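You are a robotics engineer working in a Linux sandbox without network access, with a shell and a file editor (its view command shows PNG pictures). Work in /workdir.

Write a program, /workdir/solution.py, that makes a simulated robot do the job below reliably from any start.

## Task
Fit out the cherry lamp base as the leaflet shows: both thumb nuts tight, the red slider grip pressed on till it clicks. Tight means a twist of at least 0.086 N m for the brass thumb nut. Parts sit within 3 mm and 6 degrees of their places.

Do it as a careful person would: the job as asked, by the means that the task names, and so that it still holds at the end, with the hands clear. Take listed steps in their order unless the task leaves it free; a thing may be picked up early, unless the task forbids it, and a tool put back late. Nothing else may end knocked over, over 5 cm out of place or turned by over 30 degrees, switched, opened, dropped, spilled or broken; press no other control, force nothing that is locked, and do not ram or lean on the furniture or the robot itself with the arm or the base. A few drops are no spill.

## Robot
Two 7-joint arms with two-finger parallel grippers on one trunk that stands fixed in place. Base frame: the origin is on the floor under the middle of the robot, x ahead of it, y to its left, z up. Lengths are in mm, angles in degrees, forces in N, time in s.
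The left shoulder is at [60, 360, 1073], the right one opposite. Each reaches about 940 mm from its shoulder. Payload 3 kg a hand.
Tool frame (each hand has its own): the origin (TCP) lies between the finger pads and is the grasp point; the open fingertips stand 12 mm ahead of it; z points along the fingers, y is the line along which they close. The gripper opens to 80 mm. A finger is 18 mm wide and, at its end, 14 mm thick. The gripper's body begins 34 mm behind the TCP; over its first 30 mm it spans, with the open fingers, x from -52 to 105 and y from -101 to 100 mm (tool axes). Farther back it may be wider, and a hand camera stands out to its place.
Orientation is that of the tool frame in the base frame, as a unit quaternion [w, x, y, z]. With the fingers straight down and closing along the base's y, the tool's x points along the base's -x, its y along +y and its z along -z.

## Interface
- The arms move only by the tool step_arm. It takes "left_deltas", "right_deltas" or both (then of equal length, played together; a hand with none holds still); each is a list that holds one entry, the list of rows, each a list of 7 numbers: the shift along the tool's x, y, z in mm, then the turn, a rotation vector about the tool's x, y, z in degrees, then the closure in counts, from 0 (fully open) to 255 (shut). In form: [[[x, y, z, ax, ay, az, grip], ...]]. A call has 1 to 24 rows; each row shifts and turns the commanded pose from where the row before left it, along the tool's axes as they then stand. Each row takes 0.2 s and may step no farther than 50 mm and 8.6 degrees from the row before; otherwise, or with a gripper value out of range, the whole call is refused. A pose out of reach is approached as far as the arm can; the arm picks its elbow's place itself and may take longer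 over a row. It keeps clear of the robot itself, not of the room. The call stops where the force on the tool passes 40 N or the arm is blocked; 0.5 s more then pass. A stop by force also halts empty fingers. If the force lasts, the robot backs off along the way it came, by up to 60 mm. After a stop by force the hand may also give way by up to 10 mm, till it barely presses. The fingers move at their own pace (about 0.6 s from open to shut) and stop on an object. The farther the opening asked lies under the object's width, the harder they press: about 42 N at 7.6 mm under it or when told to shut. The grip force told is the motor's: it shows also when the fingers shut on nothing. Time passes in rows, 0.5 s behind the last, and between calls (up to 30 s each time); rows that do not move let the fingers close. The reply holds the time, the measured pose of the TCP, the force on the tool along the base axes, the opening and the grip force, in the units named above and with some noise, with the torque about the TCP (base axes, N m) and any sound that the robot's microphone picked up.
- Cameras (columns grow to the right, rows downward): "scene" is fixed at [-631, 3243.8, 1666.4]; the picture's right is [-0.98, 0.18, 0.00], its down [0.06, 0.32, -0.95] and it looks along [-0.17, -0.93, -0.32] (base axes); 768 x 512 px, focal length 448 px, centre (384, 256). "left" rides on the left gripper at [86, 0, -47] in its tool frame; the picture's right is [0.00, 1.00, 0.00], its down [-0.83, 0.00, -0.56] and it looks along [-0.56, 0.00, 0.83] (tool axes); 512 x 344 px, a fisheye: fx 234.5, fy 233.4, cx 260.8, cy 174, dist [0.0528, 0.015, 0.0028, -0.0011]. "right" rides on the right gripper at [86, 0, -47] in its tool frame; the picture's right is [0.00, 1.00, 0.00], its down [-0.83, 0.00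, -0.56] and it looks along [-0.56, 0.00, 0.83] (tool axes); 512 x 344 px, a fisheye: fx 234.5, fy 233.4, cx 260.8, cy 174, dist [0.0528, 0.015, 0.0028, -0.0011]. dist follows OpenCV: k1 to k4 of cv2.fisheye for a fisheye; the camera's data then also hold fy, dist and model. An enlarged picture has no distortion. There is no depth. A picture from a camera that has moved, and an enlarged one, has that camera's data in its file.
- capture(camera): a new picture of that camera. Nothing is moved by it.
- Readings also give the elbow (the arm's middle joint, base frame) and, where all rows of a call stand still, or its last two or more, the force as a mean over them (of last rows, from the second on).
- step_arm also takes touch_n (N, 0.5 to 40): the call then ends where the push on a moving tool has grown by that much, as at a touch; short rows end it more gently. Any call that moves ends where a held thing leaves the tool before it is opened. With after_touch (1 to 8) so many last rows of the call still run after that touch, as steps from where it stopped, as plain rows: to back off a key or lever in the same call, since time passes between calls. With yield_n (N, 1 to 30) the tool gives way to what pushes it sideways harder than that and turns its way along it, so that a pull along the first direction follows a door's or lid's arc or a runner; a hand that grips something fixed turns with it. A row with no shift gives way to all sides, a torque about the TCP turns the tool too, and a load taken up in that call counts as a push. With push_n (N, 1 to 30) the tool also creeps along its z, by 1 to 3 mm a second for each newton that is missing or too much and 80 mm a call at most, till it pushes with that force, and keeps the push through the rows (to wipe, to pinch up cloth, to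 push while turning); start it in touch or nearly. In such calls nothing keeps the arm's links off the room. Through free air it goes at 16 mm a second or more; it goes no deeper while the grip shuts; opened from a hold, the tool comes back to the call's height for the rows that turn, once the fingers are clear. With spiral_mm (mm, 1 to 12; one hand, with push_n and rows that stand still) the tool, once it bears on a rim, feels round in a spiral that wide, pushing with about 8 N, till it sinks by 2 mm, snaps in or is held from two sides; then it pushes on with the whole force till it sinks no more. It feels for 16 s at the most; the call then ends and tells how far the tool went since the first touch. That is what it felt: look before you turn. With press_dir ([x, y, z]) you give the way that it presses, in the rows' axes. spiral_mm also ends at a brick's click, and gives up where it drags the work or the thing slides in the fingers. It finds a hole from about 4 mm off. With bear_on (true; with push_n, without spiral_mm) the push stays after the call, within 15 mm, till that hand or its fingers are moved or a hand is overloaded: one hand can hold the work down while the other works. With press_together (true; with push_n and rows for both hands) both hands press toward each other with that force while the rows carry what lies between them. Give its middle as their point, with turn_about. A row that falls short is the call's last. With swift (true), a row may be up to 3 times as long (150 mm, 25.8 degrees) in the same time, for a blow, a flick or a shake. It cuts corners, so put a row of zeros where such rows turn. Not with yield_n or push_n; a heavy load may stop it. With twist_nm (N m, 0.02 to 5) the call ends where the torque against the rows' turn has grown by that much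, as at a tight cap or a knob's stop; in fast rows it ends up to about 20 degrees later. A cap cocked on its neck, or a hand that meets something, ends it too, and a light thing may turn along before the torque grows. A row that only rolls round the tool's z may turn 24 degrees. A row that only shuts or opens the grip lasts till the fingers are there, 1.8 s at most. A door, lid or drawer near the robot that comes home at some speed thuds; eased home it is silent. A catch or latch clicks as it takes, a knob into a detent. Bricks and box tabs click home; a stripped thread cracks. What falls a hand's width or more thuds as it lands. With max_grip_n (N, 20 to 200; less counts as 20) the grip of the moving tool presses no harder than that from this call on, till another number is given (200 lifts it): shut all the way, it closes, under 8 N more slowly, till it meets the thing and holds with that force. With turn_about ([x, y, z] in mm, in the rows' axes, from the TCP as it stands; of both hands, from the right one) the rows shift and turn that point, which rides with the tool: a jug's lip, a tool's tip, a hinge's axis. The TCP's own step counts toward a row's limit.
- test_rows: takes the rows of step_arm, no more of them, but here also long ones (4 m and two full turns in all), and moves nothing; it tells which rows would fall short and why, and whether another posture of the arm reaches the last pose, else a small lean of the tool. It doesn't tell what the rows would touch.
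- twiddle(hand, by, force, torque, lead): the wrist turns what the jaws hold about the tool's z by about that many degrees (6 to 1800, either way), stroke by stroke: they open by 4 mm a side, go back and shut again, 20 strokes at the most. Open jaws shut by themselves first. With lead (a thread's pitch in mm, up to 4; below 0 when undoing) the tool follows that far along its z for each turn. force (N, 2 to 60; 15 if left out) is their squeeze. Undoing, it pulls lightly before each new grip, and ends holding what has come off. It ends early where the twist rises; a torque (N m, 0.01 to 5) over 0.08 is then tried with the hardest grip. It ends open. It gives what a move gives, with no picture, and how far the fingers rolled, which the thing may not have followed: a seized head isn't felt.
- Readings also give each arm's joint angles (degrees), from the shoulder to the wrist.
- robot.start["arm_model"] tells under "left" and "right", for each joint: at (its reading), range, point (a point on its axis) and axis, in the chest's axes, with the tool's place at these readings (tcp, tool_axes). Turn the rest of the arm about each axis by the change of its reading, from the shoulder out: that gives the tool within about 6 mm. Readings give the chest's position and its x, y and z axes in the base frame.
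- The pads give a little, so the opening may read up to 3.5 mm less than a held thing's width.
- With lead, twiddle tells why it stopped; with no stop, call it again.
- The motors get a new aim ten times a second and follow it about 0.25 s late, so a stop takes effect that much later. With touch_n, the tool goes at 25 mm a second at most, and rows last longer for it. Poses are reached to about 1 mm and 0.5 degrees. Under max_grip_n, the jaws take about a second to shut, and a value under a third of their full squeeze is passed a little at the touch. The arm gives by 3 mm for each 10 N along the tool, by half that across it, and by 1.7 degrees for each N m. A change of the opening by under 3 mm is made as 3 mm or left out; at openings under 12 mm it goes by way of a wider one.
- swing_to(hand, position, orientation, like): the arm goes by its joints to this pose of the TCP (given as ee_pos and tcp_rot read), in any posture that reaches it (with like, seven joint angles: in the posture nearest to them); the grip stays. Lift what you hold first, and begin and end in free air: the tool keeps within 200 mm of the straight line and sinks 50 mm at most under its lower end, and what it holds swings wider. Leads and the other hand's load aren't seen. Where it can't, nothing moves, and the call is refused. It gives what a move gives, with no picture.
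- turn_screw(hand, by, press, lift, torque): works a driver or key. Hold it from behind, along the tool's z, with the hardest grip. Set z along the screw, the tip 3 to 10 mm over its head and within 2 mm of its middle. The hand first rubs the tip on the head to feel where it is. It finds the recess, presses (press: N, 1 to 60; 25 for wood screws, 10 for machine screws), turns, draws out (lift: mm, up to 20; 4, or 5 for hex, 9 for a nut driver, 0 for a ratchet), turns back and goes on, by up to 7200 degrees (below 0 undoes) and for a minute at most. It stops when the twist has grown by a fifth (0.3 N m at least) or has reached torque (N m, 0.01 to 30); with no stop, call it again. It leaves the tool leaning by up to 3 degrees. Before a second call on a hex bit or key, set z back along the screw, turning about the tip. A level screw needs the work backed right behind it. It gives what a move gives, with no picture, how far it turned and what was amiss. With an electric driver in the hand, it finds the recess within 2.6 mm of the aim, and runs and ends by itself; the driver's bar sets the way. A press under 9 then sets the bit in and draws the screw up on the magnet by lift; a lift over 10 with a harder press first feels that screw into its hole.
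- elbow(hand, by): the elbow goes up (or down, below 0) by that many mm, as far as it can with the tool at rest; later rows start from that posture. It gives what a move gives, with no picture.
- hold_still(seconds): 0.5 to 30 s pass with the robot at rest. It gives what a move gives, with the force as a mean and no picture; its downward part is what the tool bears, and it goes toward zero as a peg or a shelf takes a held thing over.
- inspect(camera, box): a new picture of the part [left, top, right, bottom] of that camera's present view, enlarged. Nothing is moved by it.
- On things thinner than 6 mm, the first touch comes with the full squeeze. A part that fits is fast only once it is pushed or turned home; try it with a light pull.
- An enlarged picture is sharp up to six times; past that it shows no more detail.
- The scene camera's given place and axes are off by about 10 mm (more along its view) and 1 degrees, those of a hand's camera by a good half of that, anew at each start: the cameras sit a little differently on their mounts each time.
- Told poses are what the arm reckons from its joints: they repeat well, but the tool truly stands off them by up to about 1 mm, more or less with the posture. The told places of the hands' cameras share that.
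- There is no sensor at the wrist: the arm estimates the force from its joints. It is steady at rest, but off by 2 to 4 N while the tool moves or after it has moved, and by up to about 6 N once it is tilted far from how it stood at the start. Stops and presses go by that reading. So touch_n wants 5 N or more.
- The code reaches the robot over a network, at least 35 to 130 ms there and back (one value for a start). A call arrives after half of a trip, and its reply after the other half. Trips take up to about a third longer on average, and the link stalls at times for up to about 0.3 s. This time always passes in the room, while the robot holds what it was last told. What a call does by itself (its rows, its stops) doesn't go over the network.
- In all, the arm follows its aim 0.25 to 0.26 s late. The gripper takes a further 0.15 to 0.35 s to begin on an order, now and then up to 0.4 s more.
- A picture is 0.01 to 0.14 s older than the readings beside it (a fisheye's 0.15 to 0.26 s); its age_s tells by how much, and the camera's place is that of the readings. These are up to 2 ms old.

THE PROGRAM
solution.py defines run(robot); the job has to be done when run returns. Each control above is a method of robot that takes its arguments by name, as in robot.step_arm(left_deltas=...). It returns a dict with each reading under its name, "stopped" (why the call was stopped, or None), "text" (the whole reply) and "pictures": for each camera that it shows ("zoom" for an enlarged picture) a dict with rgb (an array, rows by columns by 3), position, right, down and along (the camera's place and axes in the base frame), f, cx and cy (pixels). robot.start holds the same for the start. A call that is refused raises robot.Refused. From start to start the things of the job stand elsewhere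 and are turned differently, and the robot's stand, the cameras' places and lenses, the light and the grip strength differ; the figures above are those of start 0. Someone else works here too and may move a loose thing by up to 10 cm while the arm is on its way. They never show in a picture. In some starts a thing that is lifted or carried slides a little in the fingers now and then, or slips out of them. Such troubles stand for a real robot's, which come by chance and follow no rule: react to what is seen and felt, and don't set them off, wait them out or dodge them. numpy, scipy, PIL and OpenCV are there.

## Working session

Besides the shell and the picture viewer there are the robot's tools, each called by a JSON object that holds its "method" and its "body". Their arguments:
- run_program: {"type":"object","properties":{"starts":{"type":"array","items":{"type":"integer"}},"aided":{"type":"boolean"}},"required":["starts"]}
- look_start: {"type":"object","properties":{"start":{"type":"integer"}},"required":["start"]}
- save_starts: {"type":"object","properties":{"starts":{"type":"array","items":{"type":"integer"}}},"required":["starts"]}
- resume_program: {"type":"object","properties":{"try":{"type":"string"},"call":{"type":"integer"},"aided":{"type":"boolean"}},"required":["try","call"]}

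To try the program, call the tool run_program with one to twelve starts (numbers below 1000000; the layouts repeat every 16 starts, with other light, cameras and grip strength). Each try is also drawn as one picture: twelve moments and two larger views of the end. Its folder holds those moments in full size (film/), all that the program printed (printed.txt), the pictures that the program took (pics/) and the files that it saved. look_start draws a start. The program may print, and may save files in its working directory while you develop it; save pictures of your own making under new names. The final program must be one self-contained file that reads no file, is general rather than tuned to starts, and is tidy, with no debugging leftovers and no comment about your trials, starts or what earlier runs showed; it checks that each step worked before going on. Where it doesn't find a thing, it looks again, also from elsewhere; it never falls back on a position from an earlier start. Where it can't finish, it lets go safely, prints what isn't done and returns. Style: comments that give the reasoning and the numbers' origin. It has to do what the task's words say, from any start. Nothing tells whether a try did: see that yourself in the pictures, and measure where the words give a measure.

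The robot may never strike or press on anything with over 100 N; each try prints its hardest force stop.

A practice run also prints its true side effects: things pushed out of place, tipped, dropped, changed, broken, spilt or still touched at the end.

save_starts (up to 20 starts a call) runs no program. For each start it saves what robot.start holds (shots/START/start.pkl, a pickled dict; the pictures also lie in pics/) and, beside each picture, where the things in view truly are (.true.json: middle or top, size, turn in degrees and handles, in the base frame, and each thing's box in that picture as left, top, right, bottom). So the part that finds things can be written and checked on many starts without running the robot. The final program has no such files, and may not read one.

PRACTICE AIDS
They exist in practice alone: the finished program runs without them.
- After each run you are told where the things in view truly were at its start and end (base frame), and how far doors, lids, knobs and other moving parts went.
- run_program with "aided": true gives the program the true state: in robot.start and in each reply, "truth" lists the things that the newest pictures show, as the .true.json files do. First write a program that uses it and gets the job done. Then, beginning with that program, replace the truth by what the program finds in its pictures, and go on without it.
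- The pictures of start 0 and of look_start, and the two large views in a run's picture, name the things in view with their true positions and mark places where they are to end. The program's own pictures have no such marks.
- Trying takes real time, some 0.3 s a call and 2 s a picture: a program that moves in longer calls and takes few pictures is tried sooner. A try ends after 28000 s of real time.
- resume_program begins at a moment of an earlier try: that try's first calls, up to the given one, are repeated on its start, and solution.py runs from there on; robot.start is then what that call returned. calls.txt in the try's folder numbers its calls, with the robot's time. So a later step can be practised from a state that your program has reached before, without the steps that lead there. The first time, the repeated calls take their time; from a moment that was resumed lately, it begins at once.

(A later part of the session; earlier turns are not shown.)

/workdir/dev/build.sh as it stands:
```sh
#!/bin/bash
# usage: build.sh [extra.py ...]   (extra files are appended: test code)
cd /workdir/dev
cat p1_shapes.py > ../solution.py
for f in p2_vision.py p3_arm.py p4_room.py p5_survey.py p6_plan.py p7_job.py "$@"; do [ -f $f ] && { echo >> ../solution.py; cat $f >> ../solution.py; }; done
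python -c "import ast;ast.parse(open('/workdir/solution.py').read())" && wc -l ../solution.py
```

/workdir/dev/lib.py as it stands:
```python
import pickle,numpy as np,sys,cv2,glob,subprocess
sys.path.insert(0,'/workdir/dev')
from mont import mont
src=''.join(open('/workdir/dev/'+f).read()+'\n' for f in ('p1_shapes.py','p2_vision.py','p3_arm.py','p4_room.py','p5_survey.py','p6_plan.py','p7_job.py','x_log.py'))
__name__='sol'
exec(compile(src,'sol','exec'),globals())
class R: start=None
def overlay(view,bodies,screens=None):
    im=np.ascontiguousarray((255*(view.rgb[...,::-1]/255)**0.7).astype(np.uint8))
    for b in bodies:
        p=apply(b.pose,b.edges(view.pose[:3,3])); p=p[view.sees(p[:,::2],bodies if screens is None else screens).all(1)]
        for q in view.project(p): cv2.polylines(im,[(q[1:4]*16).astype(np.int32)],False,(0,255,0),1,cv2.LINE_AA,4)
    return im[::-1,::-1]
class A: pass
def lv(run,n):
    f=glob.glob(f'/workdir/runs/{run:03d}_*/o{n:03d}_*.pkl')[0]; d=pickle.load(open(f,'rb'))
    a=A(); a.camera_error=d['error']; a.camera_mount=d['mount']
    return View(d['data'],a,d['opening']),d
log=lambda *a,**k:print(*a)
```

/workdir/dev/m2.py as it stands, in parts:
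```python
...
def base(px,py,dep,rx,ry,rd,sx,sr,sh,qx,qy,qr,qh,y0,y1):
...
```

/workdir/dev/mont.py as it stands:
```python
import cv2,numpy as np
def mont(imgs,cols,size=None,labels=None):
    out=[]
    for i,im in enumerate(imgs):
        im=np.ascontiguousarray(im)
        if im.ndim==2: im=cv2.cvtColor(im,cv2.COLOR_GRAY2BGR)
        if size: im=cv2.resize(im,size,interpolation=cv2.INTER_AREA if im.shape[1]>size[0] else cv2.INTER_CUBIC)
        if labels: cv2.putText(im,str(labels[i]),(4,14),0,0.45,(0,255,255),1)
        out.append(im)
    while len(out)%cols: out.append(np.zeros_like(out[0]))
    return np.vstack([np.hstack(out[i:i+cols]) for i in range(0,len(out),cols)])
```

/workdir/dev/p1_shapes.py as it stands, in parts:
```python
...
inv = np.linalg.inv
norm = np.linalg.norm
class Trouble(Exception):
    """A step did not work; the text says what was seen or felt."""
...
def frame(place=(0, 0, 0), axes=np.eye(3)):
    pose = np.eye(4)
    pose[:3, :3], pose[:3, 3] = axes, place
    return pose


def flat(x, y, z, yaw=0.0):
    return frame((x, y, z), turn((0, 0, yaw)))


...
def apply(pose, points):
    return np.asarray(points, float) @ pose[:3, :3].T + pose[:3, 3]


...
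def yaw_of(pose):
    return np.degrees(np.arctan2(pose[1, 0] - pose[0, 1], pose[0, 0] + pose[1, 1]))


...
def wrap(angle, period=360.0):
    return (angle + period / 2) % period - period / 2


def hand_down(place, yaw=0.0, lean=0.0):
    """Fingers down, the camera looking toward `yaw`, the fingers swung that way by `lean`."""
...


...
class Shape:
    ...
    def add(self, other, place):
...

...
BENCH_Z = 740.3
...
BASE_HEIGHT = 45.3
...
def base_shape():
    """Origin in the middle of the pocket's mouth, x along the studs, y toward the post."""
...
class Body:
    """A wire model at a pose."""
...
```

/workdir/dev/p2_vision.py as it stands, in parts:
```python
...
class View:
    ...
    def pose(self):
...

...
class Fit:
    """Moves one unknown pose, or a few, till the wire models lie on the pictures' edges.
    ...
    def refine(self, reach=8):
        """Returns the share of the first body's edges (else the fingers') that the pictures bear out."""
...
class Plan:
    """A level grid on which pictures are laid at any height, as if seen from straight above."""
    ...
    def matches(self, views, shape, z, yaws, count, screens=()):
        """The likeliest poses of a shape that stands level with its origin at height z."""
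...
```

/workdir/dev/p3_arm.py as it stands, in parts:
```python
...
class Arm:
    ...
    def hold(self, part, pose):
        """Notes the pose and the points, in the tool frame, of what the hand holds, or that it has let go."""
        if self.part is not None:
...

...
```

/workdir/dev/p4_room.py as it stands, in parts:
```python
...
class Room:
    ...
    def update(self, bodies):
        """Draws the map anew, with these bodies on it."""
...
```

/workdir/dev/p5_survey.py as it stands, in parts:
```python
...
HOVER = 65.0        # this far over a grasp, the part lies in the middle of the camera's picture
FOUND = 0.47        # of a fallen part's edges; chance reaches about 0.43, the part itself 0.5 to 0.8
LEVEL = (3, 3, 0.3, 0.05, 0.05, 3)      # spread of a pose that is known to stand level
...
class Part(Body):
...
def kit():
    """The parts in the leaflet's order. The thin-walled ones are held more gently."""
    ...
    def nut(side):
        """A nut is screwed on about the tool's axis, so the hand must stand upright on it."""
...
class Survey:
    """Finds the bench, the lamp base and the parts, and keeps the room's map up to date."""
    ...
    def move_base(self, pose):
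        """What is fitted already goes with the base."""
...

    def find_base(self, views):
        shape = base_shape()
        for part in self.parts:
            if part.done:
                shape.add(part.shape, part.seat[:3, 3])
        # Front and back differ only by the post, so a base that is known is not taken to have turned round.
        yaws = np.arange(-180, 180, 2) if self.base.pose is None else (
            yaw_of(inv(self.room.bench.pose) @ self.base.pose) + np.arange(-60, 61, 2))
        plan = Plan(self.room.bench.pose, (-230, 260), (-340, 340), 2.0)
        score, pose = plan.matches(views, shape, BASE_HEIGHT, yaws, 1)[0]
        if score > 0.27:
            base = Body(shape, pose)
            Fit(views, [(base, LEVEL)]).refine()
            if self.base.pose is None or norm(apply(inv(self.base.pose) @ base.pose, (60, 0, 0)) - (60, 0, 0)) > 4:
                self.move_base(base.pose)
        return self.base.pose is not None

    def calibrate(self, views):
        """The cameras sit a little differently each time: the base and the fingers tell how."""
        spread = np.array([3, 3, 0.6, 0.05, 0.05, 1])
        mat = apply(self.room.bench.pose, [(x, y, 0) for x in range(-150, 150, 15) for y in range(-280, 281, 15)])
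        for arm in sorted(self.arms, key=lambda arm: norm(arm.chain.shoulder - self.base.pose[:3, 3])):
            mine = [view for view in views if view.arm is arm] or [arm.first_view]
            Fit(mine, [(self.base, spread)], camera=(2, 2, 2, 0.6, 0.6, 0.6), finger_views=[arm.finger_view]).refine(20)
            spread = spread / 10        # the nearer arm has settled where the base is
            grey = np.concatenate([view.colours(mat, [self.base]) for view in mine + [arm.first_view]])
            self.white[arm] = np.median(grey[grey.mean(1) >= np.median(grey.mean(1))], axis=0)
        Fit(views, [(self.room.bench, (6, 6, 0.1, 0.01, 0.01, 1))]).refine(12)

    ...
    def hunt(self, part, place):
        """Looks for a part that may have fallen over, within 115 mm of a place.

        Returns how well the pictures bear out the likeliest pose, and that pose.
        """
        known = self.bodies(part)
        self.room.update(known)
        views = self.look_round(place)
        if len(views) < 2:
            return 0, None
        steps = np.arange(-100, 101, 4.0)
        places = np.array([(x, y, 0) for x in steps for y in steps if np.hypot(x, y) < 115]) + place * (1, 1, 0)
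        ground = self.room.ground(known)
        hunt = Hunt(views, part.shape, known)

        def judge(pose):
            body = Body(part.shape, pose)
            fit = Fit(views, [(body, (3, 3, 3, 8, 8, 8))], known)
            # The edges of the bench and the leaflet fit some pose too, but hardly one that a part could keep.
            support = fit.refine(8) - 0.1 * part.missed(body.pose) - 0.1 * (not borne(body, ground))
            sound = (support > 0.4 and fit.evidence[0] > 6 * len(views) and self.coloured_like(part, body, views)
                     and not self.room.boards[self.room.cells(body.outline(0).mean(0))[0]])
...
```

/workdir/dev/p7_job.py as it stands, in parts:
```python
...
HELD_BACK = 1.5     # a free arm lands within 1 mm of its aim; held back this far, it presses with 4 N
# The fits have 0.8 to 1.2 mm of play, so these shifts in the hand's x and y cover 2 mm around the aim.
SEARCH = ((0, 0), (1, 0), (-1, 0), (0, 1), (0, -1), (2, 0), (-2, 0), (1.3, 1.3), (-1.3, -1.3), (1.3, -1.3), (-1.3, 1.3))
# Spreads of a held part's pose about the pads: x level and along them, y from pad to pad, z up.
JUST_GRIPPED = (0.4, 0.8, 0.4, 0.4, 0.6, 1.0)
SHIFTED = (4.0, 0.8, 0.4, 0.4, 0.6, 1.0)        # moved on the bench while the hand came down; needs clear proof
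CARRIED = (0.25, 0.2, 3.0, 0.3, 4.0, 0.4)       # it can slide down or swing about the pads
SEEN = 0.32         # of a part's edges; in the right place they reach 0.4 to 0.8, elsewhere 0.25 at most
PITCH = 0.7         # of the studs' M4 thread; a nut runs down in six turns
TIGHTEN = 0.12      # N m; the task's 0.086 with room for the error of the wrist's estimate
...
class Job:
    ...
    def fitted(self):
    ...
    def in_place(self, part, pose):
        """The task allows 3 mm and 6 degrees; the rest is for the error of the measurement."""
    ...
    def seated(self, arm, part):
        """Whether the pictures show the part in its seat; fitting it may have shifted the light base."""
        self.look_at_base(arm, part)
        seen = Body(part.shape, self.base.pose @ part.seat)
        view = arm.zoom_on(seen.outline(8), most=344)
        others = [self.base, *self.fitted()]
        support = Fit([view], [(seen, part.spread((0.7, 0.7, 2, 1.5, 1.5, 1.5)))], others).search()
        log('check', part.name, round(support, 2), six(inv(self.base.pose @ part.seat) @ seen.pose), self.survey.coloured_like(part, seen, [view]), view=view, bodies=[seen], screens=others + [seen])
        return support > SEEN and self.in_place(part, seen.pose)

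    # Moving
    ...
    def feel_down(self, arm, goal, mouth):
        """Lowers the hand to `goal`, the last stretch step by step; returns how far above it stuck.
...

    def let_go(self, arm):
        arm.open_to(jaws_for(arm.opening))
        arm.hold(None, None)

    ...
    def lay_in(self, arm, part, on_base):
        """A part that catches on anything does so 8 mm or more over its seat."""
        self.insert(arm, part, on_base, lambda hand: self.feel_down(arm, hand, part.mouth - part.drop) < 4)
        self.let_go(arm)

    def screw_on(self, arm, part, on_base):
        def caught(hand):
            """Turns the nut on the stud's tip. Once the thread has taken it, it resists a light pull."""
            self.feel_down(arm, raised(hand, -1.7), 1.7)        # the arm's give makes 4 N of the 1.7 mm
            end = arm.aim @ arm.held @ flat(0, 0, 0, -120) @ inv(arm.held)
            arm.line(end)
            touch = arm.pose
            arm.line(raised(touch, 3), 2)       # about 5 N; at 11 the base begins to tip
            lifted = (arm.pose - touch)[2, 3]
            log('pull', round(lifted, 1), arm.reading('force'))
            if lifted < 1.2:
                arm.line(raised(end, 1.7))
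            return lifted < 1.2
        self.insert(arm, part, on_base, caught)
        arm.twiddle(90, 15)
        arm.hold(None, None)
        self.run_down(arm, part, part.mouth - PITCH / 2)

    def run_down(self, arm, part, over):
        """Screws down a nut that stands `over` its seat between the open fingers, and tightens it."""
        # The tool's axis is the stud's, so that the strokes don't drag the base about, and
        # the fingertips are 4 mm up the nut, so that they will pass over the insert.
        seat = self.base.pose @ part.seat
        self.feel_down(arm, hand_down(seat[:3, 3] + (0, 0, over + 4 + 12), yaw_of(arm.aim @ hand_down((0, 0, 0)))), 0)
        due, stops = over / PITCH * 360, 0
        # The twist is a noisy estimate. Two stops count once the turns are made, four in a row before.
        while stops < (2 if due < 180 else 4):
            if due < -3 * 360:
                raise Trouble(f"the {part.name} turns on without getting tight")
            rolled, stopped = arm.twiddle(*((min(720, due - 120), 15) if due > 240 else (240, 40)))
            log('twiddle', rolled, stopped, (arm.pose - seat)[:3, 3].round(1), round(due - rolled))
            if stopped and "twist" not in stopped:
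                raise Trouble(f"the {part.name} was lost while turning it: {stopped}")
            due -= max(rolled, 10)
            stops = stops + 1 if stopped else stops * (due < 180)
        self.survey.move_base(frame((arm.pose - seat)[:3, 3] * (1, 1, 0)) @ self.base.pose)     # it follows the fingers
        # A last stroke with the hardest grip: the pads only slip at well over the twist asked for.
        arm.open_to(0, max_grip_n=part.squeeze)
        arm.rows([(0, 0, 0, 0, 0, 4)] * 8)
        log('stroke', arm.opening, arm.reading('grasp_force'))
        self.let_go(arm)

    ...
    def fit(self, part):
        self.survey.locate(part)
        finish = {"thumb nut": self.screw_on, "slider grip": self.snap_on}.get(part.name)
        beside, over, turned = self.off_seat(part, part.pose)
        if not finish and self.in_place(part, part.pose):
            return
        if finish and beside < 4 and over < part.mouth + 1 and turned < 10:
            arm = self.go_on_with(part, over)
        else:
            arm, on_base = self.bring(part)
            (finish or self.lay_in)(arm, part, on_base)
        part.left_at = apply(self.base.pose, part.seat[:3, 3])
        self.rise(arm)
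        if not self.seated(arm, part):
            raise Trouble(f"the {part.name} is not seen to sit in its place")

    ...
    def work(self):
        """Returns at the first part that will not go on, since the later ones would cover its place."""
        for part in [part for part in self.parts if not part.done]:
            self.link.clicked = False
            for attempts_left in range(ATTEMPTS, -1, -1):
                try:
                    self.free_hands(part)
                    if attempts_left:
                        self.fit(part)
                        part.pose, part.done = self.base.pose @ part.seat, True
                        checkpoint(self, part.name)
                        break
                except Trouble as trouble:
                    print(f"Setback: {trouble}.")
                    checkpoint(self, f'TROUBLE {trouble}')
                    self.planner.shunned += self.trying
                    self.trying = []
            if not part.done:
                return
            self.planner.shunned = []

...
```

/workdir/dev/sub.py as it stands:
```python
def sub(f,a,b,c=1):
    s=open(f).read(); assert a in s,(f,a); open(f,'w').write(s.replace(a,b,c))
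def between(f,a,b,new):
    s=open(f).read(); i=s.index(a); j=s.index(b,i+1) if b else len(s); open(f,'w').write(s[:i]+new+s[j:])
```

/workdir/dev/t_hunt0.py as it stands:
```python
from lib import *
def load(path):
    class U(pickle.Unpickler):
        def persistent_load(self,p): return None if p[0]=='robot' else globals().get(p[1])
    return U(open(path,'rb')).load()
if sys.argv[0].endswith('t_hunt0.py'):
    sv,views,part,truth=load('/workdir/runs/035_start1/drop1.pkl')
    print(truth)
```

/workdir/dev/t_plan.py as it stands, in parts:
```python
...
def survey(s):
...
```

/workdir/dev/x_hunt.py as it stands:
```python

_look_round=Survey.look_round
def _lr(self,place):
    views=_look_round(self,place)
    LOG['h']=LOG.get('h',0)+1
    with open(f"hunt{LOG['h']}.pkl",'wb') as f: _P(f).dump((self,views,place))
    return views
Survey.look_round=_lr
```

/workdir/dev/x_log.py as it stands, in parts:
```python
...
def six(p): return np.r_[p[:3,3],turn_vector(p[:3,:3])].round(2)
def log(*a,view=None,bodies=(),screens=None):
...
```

```bash
cd /workdir/dev; cat > t11.py <<'E'
from t_hunt0 import *
import time
for f in sys.argv[1:]:
    sv,views,place=load(f)
    d=norm((place-sv.base.pose[:3,3])[:2])
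    if d>170 or len(views)<2: continue
    shape=base_shape()
    for p in sv.parts:
        if p.done: shape.add(p.shape,p.seat[:3,3])
    t=time.time()
    yaws=yaw_of(inv(sv.room.bench.pose)@sv.base.pose)+np.arange(-60,61,2)
    plan=Plan(sv.room.bench.pose,(-230,260),(-340,340),2.0)
    ms=plan.matches(views,shape,BASE_HEIGHT,yaws,2)
    b=Body(shape,ms[0][1]); s=Fit(views,[(b,LEVEL)]).refine()
    b0=Body(shape,sv.base.pose); s0=Fit(views,[(b0,LEVEL)]).refine()
    print(f[14:],round(d),[round(m[0],2) for m in ms],round(s,2),six(inv(sv.base.pose)@b.pose)[[0,1,5]],'| old',round(s0,2),six(inv(sv.base.pose)@b0.pose)[[0,1,5]],round(time.time()-t,1))
E
python t11.py /workdir/runs/040_start57/hunt{1,2,3,4,5,6,7,8,9,10}.pkl /workdir/runs/040_start{56,59,60}/hunt*.pkl /workdir/runs/039*/hunt*.pkl /workdir/runs/038*/hunt[1-3].pkl 2>&1 | tail -40
```

```text
040_start57/hunt1.pkl 46 [0.38, 0.13] 0.52 [-11.95  45.17  -5.09] | old 0.16 [-0.   -0.6   0.58] 1.4
040_start57/hunt2.pkl 77 [0.4, 0.14] 0.5 [-12.97  44.1   -4.82] | old 0.15 [-0.09 -0.88  0.6 ] 1.4
040_start57/hunt3.pkl 77 [0.41, 0.15] 0.54 [-12.71  43.57  -4.5 ] | old 0.15 [-0.09  0.74  0.38] 1.4
040_start57/hunt4.pkl 50 [0.4, 0.15] 0.55 [-1.24 -0.66 14.14] | old 0.19 [ 0.06 -0.31  1.47] 1.4
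040_start57/hunt5.pkl 48 [0.39, 0.16] 0.53 [-2.47 -1.69 14.17] | old 0.19 [-0.   -0.65  1.36] 1.4
040_start57/hunt6.pkl 164 [0.18, 0.16] 0.59 [-0.08 -0.23 -0.24] | old 0.6 [-0.02 -0.21 -0.17] 1.3
040_start57/hunt7.pkl 45 [0.39, 0.16] 0.54 [0.12 0.09 0.06] | old 0.54 [0.12 0.09 0.05] 1.3
040_start57/hunt9.pkl 128 [0.34, 0.11] 0.6 [-0.3   0.43 -0.03] | old 0.6 [-0.35  0.31  0.02] 1.4
040_start59/hunt3.pkl 169 [0.18, 0.12] 0.57 [-0.78  0.7  -0.01] | old 0.58 [-0.78  0.58 -0.03] 1.4
040_start60/hunt2.pkl 63 [0.28, 0.19] 0.54 [-0.51 -0.14 -0.1 ] | old 0.54 [-0.48 -0.15 -0.1 ] 1.0
039_start34/hunt1.pkl 2 [0.29, 0.17] 0.41 [ 0.41 -0.17 -0.05] | old 0.41 [ 0.44 -0.16 -0.04] 1.0
038_start34/hunt1.pkl 0 [0.4, 0.17] 0.62 [ 0.06  0.11 -0.  ] | old 0.62 [0.07 0.09 0.  ] 0.5
038_start34/hunt2.pkl 58 [0.39, 0.17] 0.62 [ 0.09 -0.09  0.02] | old 0.63 [ 0.12 -0.09 -0.  ] 0.5
038_start34/hunt3.pkl 128 [0.28, 0.17] 0.58 [ 0.05 -0.2   0.02] | old 0.6 [ 0.03 -0.2   0.03] 0.5
038_start39/hunt2.pkl 1 [0.26, 0.2] 0.48 [ 0.01 -0.45 -0.09] | old 0.48 [-0.   -0.45 -0.09] 0.9
038_start43/hunt1.pkl 46 [0.39, 0.16] 0.51 [ 0.7  -1.7  -1.09] | old 0.51 [ 0.69 -1.7  -1.09] 1.5
038_start43/hunt2.pkl 78 [0.39, 0.15] 0.54 [ 0.57 -1.81 -1.01] | old 0.54 [ 0.57 -1.78 -0.99] 1.5
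038_start43/hunt3.pkl 137 [0.3, 0.11] 0.52 [ 0.41 -1.46 -1.1 ] | old 0.52 [ 0.43 -1.5  -1.1 ] 1.5
038_start47/hunt1.pkl 46 [0.38, 0.15] 0.42 [3.92 2.62 0.92] | old 0.43 [3.81 2.64 0.74] 1.3
038_start47/hunt2.pkl 43 [0.38, 0.16] 0.44 [4.18 1.73 1.37] | old 0.44 [3.94 1.78 1.17] 1.4
038_start47/hunt3.pkl 152 [0.28, 0.16] 0.51 [-0.13  0.16 -0.37] | old 0.51 [ 0.13  0.04 -0.02] 1.3
```

```bash
cd /workdir/dev; cat t_plan.py; python - <<'E'
from sub import *
f='p5_survey.py'
between(f,'''        score, pose = plan.matches(views, shape, BASE_HEIGHT, yaws, 1)[0]''','''    def calibrate''','''        base = Body(shape, plan.matches(views, shape, BASE_HEIGHT, yaws, 1)[0][1])
        support = Fit(views, [(base, LEVEL)]).refine()
        log('findbase', round(support, 2), None if self.base.pose is None else six(inv(self.base.pose) @ base.pose))
        if support > SEEN:
            self.move_base(base.pose)
        return self.base.pose is not None

''')
sub(f,'''FOUND = 0.47 ''','''SEEN = 0.32         # of a body's edges; in the right place they reach 0.4 to 0.8, elsewhere 0.25 at most
FOUND = 0.47 ''')
sub('p7_job.py','''SEEN = 0.32         # of a part's edges; in the right place they reach 0.4 to 0.8, elsewhere 0.25 at most
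''','')
E
timeout 550 python t_plan.py 0 1 2 3 2>&1 | grep findbase
```

```text
from load import *
import load as L_
ims=[]
def survey(s):
    link,arms,fish,zoom,tr=load(s); parts=kit()
    for a in arms: a.zoom=(lambda a: lambda box:a.first_view)(a)
    sv=Survey(arms,parts); sv.scan=lambda b:(fish,zoom); sv.circle_base=lambda:[]
    L_.log=lambda *a:None
    sv.sweep(); L_.log=print
    for p in parts:
        T=[t for t in tr if t['name'].split()[-1]==p.name.split()[-1]]
        if p.pose is None:
            T=[t for t in T if all(q.pose is None or norm(q.pose[:2,3]-t['centre'][:2])>8 for q in parts)]
            print('MISSING',p.name,[t['centre'] for t in T]); p.pose=flat(*T[0]['centre'][:2],BENCH_Z,T[0]['yaw'])
        elif min(norm(p.pose[:2,3]-t['centre'][:2]) for t in T)>4: print('WRONG',p.name,p.pose[:3,3],[t['centre'] for t in T])
    sv.room.update(sv.bodies())
    return sv,parts,arms,tr
if __name__=='__main__':
  for s in map(int,sys.argv[1:]):
    print('=====',s); t0=time.time(); sv,parts,arms,tr=survey(s)
    pl=Planner(sv); t1=time.time()
    for p in parts:
        try:
            for _ in range(3):
                w=pl.plan(p); p.pose=raised(w.goal,-p.drop*w.final)
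                if w.final: break
                if tilt_of(p.pose)>1: p.pose=flat(*p.pose[:2,3],BENCH_Z,yaw_of(p.pose))
        except Trouble as e: print('TROUBLE',e); p.pose=sv.base.pose@p.seat
        p.done=True
    print('times',round(t1-t0,1),round(time.time()-t1,1),flush=True)
```

```bash
cd /workdir/dev; cat load.py | head -40; cat > t12.py <<'E'
from load import *
import load as L_
for s in range(16):
    link,arms,fish,zoom,tr=load(s); parts=kit()
    for a in arms: a.zoom=(lambda a: lambda box:a.first_view)(a)
    sv=Survey(arms,parts); print(s,end=' '); sv.find_base(zoom)
E
python t12.py
```

```text
import pickle,time,json,sys
from mont import *
exec(''.join(open(f'/workdir/dev/{f}.py').read() for f in ('p1_shapes','p2_vision','p3_arm','p4_room','p5_survey','p6_plan','p7_job')))
np.set_printoptions(suppress=True,linewidth=170,precision=2)
class R_: pass
NAMES={'cherry lamp base':'base','pocket liner':'liner','dimmer module':'module','dimmer insert':'insert','stepped switch plate':'plate','pierced dome':'dome','brass thumb nut':'nut','slider grip':'grip'}
def load(s):
    st,out,tr=pickle.load(open(f'/workdir/dev/data/scan{s}.pkl','rb'))
    r=R_(); r.start=st; link=Link(r); arms=[Arm(link,n) for n in('left','right')]
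    fish=[];zoom=[]
    for n,f,z,rd in out:
        link.last=rd; a=arms[n=='right']; fish.append(a.view(f)); zoom.append(a.view(z))
    return link,arms,fish,zoom,tr
def true_bench(s):
    return flat(727,294,BENCH_Z,45) if s==13 else flat(722+50*(s in(5,10)),-208-50*(s in(2,6)),BENCH_Z)
def draw(view,bodies,k=1,gamma=0.7,screens=None):
    im=cv2.resize((255*(view.rgb[...,::-1]/255)**gamma).astype(np.uint8),None,fx=k,fy=k,interpolation=cv2.INTER_CUBIC)
    for b in bodies:
        p=apply(b.pose,b.edges(view.pose[:3,3])); p=p[view.sees(p[:,::2],bodies if screens is None else screens).all(1)]
        for q in (view.project(p)+.5)*k-.5:
            cv2.polylines(im,[(q[1:4]*16).astype(np.int32)],False,(0,255,0),1,cv2.LINE_AA,4)
    return im[::-1,::-1]
log=print
0 findbase 0.57 None
1 findbase 0.55 None
2 findbase 0.56 None
3 findbase 0.46 None
4 findbase 0.51 None
5 findbase 0.49 None
6 findbase 0.63 None
7 findbase 0.52 None
8 findbase 0.59 None
9 findbase 0.48 None
10 findbase 0.45 None
11 findbase 0.52 None
12 findbase 0.61 None
13 findbase 0.5 None
14 findbase 0.47 None
15 findbase 0.58 None
```

```bash
cd /workdir/dev; python - <<'E'
from sub import *
f='p5_survey.py'
sub(f,'''        if support > SEEN:
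            self.move_base(base.pose)
''','''        if support > SEEN:
            height = BENCH_Z + BASE_HEIGHT if self.base.pose is None else self.base.pose[2, 3]
            self.move_base(flat(*base.pose[:2, 3], height, yaw_of(base.pose)))
''')
sub(f,'''        if len(views) < 2:
            return 0, None
''','''        if len(views) < 2:
            return 0, None
        if norm((place - self.base.pose[:3, 3])[:2]) < 130:     # a setback there may have shifted the light base
            self.find_base(views)
            self.room.update(known)
''')
f='p7_job.py'
between(f,'''        arm.twiddle(90, 15)''','''        # A last stroke with''','''        self.twiddle(arm, part, 90, 15)
        arm.hold(None, None)
        self.run_down(arm, part, part.mouth - PITCH / 2)

    def twiddle(self, arm, part, by, squeeze):
        """Turns the nut. Where the hand strays meanwhile, the light base goes with it."""
        start = arm.pose
        rolled, stopped = arm.twiddle(by, squeeze)
        self.survey.move_base(frame((arm.pose - start)[:3, 3] * (1, 1, 0)) @ self.base.pose)
        log('twiddle', rolled, stopped, (arm.pose - start)[:2, 3].round(1), (arm.pose - self.base.pose @ part.seat)[:3, 3].round(1))
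        if stopped and "twist" not in stopped:
            raise Trouble(f"the {part.name} was lost while turning it: {stopped}")
        return rolled, stopped

    def run_down(self, arm, part, over):
        """Screws down a nut that stands `over` its seat between the open fingers, and tightens it."""
        due, stops = over / PITCH * 360, 0
        # The twist is a noisy estimate. Two stops count once the turns are made, four in a row before.
        while stops < (2 if due < 180 else 4):
            if due < -3 * 360:
                raise Trouble(f"the {part.name} turns on without getting tight")
            # The fingertips sweep over the insert, whose top is 2.6 mm up the seated nut. They are kept
            # 5 mm up the nut, and set anew for each call, as the hand's height wanders by a millimetre.
            place = apply(self.base.pose @ part.seat, (0, 0, max(due, 0) / 360 * PITCH + 5 + TIPS))
            self.feel_down(arm, hand_down(place, heading_of(arm.aim)), 0, strides=0)
            rolled, stopped = self.twiddle(arm, part, *((min(720, due - 120), 15) if due > 240 else (240, 40)))
            due -= max(rolled, 10)
            stops = stops + 1 if stopped else stops * (due < 180)
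''')
E
grep -n "12)" p7_job.py; grep -n "hand_down((0, 0, 0))" p*.py
```

```text
47:        view = arm.zoom_on(part.outline(12))
121:        stopped = arm.line(backed(start, 14), 5, touch_n=1.5 * TOUCH) or arm.line(backed(start, by), 12)
312:        top = apply(self.base.pose @ part.seat, (0, 0, part.height + 12))
p7_job.py:313:        self.feel_down(arm, hand_down(top, yaw_of(arm.aim @ hand_down((0, 0, 0)))), part.mouth)
```

```bash
cd /workdir/dev; python - <<'E'
from sub import *
f='p7_job.py'
sub(f,'''            place = apply(self.base.pose @ part.seat, (0, 0, max(due, 0) / 360 * PITCH + 5 + TIPS))
            self.feel_down(arm, hand_down(place, heading_of(arm.aim)), 0, strides=0)
''','''            self.feel_down(arm, self.tips_over_seat(arm, part, max(due, 0) / 360 * PITCH + 5), 0)
''')
sub(f,'''        top = apply(self.base.pose @ part.seat, (0, 0, part.height + 12))
        self.feel_down(arm, hand_down(top, yaw_of(arm.aim @ hand_down((0, 0, 0)))), part.mouth)
''','''        self.feel_down(arm, self.tips_over_seat(arm, part, part.height), part.mouth)
''')
sub(f,'''    def let_go(self, arm):''','''    def tips_over_seat(self, arm, part, height):
        """The hand's pose, turned as it is, with the fingertips (12 mm ahead of the TCP) that high over the seat."""
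        place = apply(self.base.pose @ part.seat, (0, 0, height + 12))
        return hand_down(place, yaw_of(arm.aim @ hand_down((0, 0, 0))))

    def let_go(self, arm):''')
sub(f,'''        if finish and beside < 4 and over''','''        # Within 7 mm of the seat there is no room beside the stud or stem: the part is on it.
        if finish and beside < 7 and over''')
sub(f,'''        return support > SEEN and self.in_place(part, seen.pose)
''','''        part.pose = seen.pose if support > SEEN and self.in_place(part, seen.pose) else None
        return part.pose is not None
''')
sub(f,'''                        part.pose, part.done = self.base.pose @ part.seat, True
''','''                        part.done = True
''')
sub(f,'''        """A part that catches on anything does so 8 mm or more over its seat."""
''','''        """A part that catches on anything does so 8 mm or more over its seat."""
        if part.name == "switch plate":     # it has to pass the studs and the insert, which has play of its own
            insert = inv(self.base.pose) @ self.fitted()[-1].pose
            on_base = flat(*0.5 * insert[:2, 3], 0, 0.5 * wrap(yaw_of(insert), 180)) @ on_base
''')
between(f,'''# The fits have 0.8''','''# Spreads of a held''','''# The fits have 0.8 to 1.2 mm of play, so these shifts in the hand's x and y cover 2 mm around the aim.
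SEARCH = ((0, 0), (0.9, 0), (-0.9, 0), (0, 0.9), (0, -0.9), (0.9, 0.9), (-0.9, -0.9), (0.9, -0.9), (-0.9, 0.9),
          (2, 0), (-2, 0), (0, 1.8), (0, -1.8))
''')
E
sed -n '/def fit(self/,/def free_hands/p' p7_job.py
```

```text
    def fit(self, part):
        self.survey.locate(part)
        finish = {"thumb nut": self.screw_on, "slider grip": self.snap_on}.get(part.name)
        beside, over, turned = self.off_seat(part, part.pose)
        if not finish and self.in_place(part, part.pose):
            return
        # Within 7 mm of the seat there is no room beside the stud or stem: the part is on it.
        if finish and beside < 7 and over < part.mouth + 1 and turned < 10:
            arm = self.go_on_with(part, over)
        else:
            arm, on_base = self.bring(part)
            (finish or self.lay_in)(arm, part, on_base)
        part.left_at = apply(self.base.pose, part.seat[:3, 3])
        self.rise(arm)
        if not self.seated(arm, part):
            raise Trouble(f"the {part.name} is not seen to sit in its place")

    def free_hands(self, part):
```

```bash
cd /workdir/dev; grep -h HEARD ../runs/03[5-9]*/log.txt ../runs/040*/log.txt | sed -E 's/^\[[^]]*\] +//' | sort | uniq -c; ./build.sh x_log.py x_hunt.py; du -sh ../runs
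```

```text
     24 HEARD: snap
     32 HEARD: thud
      1 HEARD: thud, thud
2283 ../solution.py
33G	../runs
```

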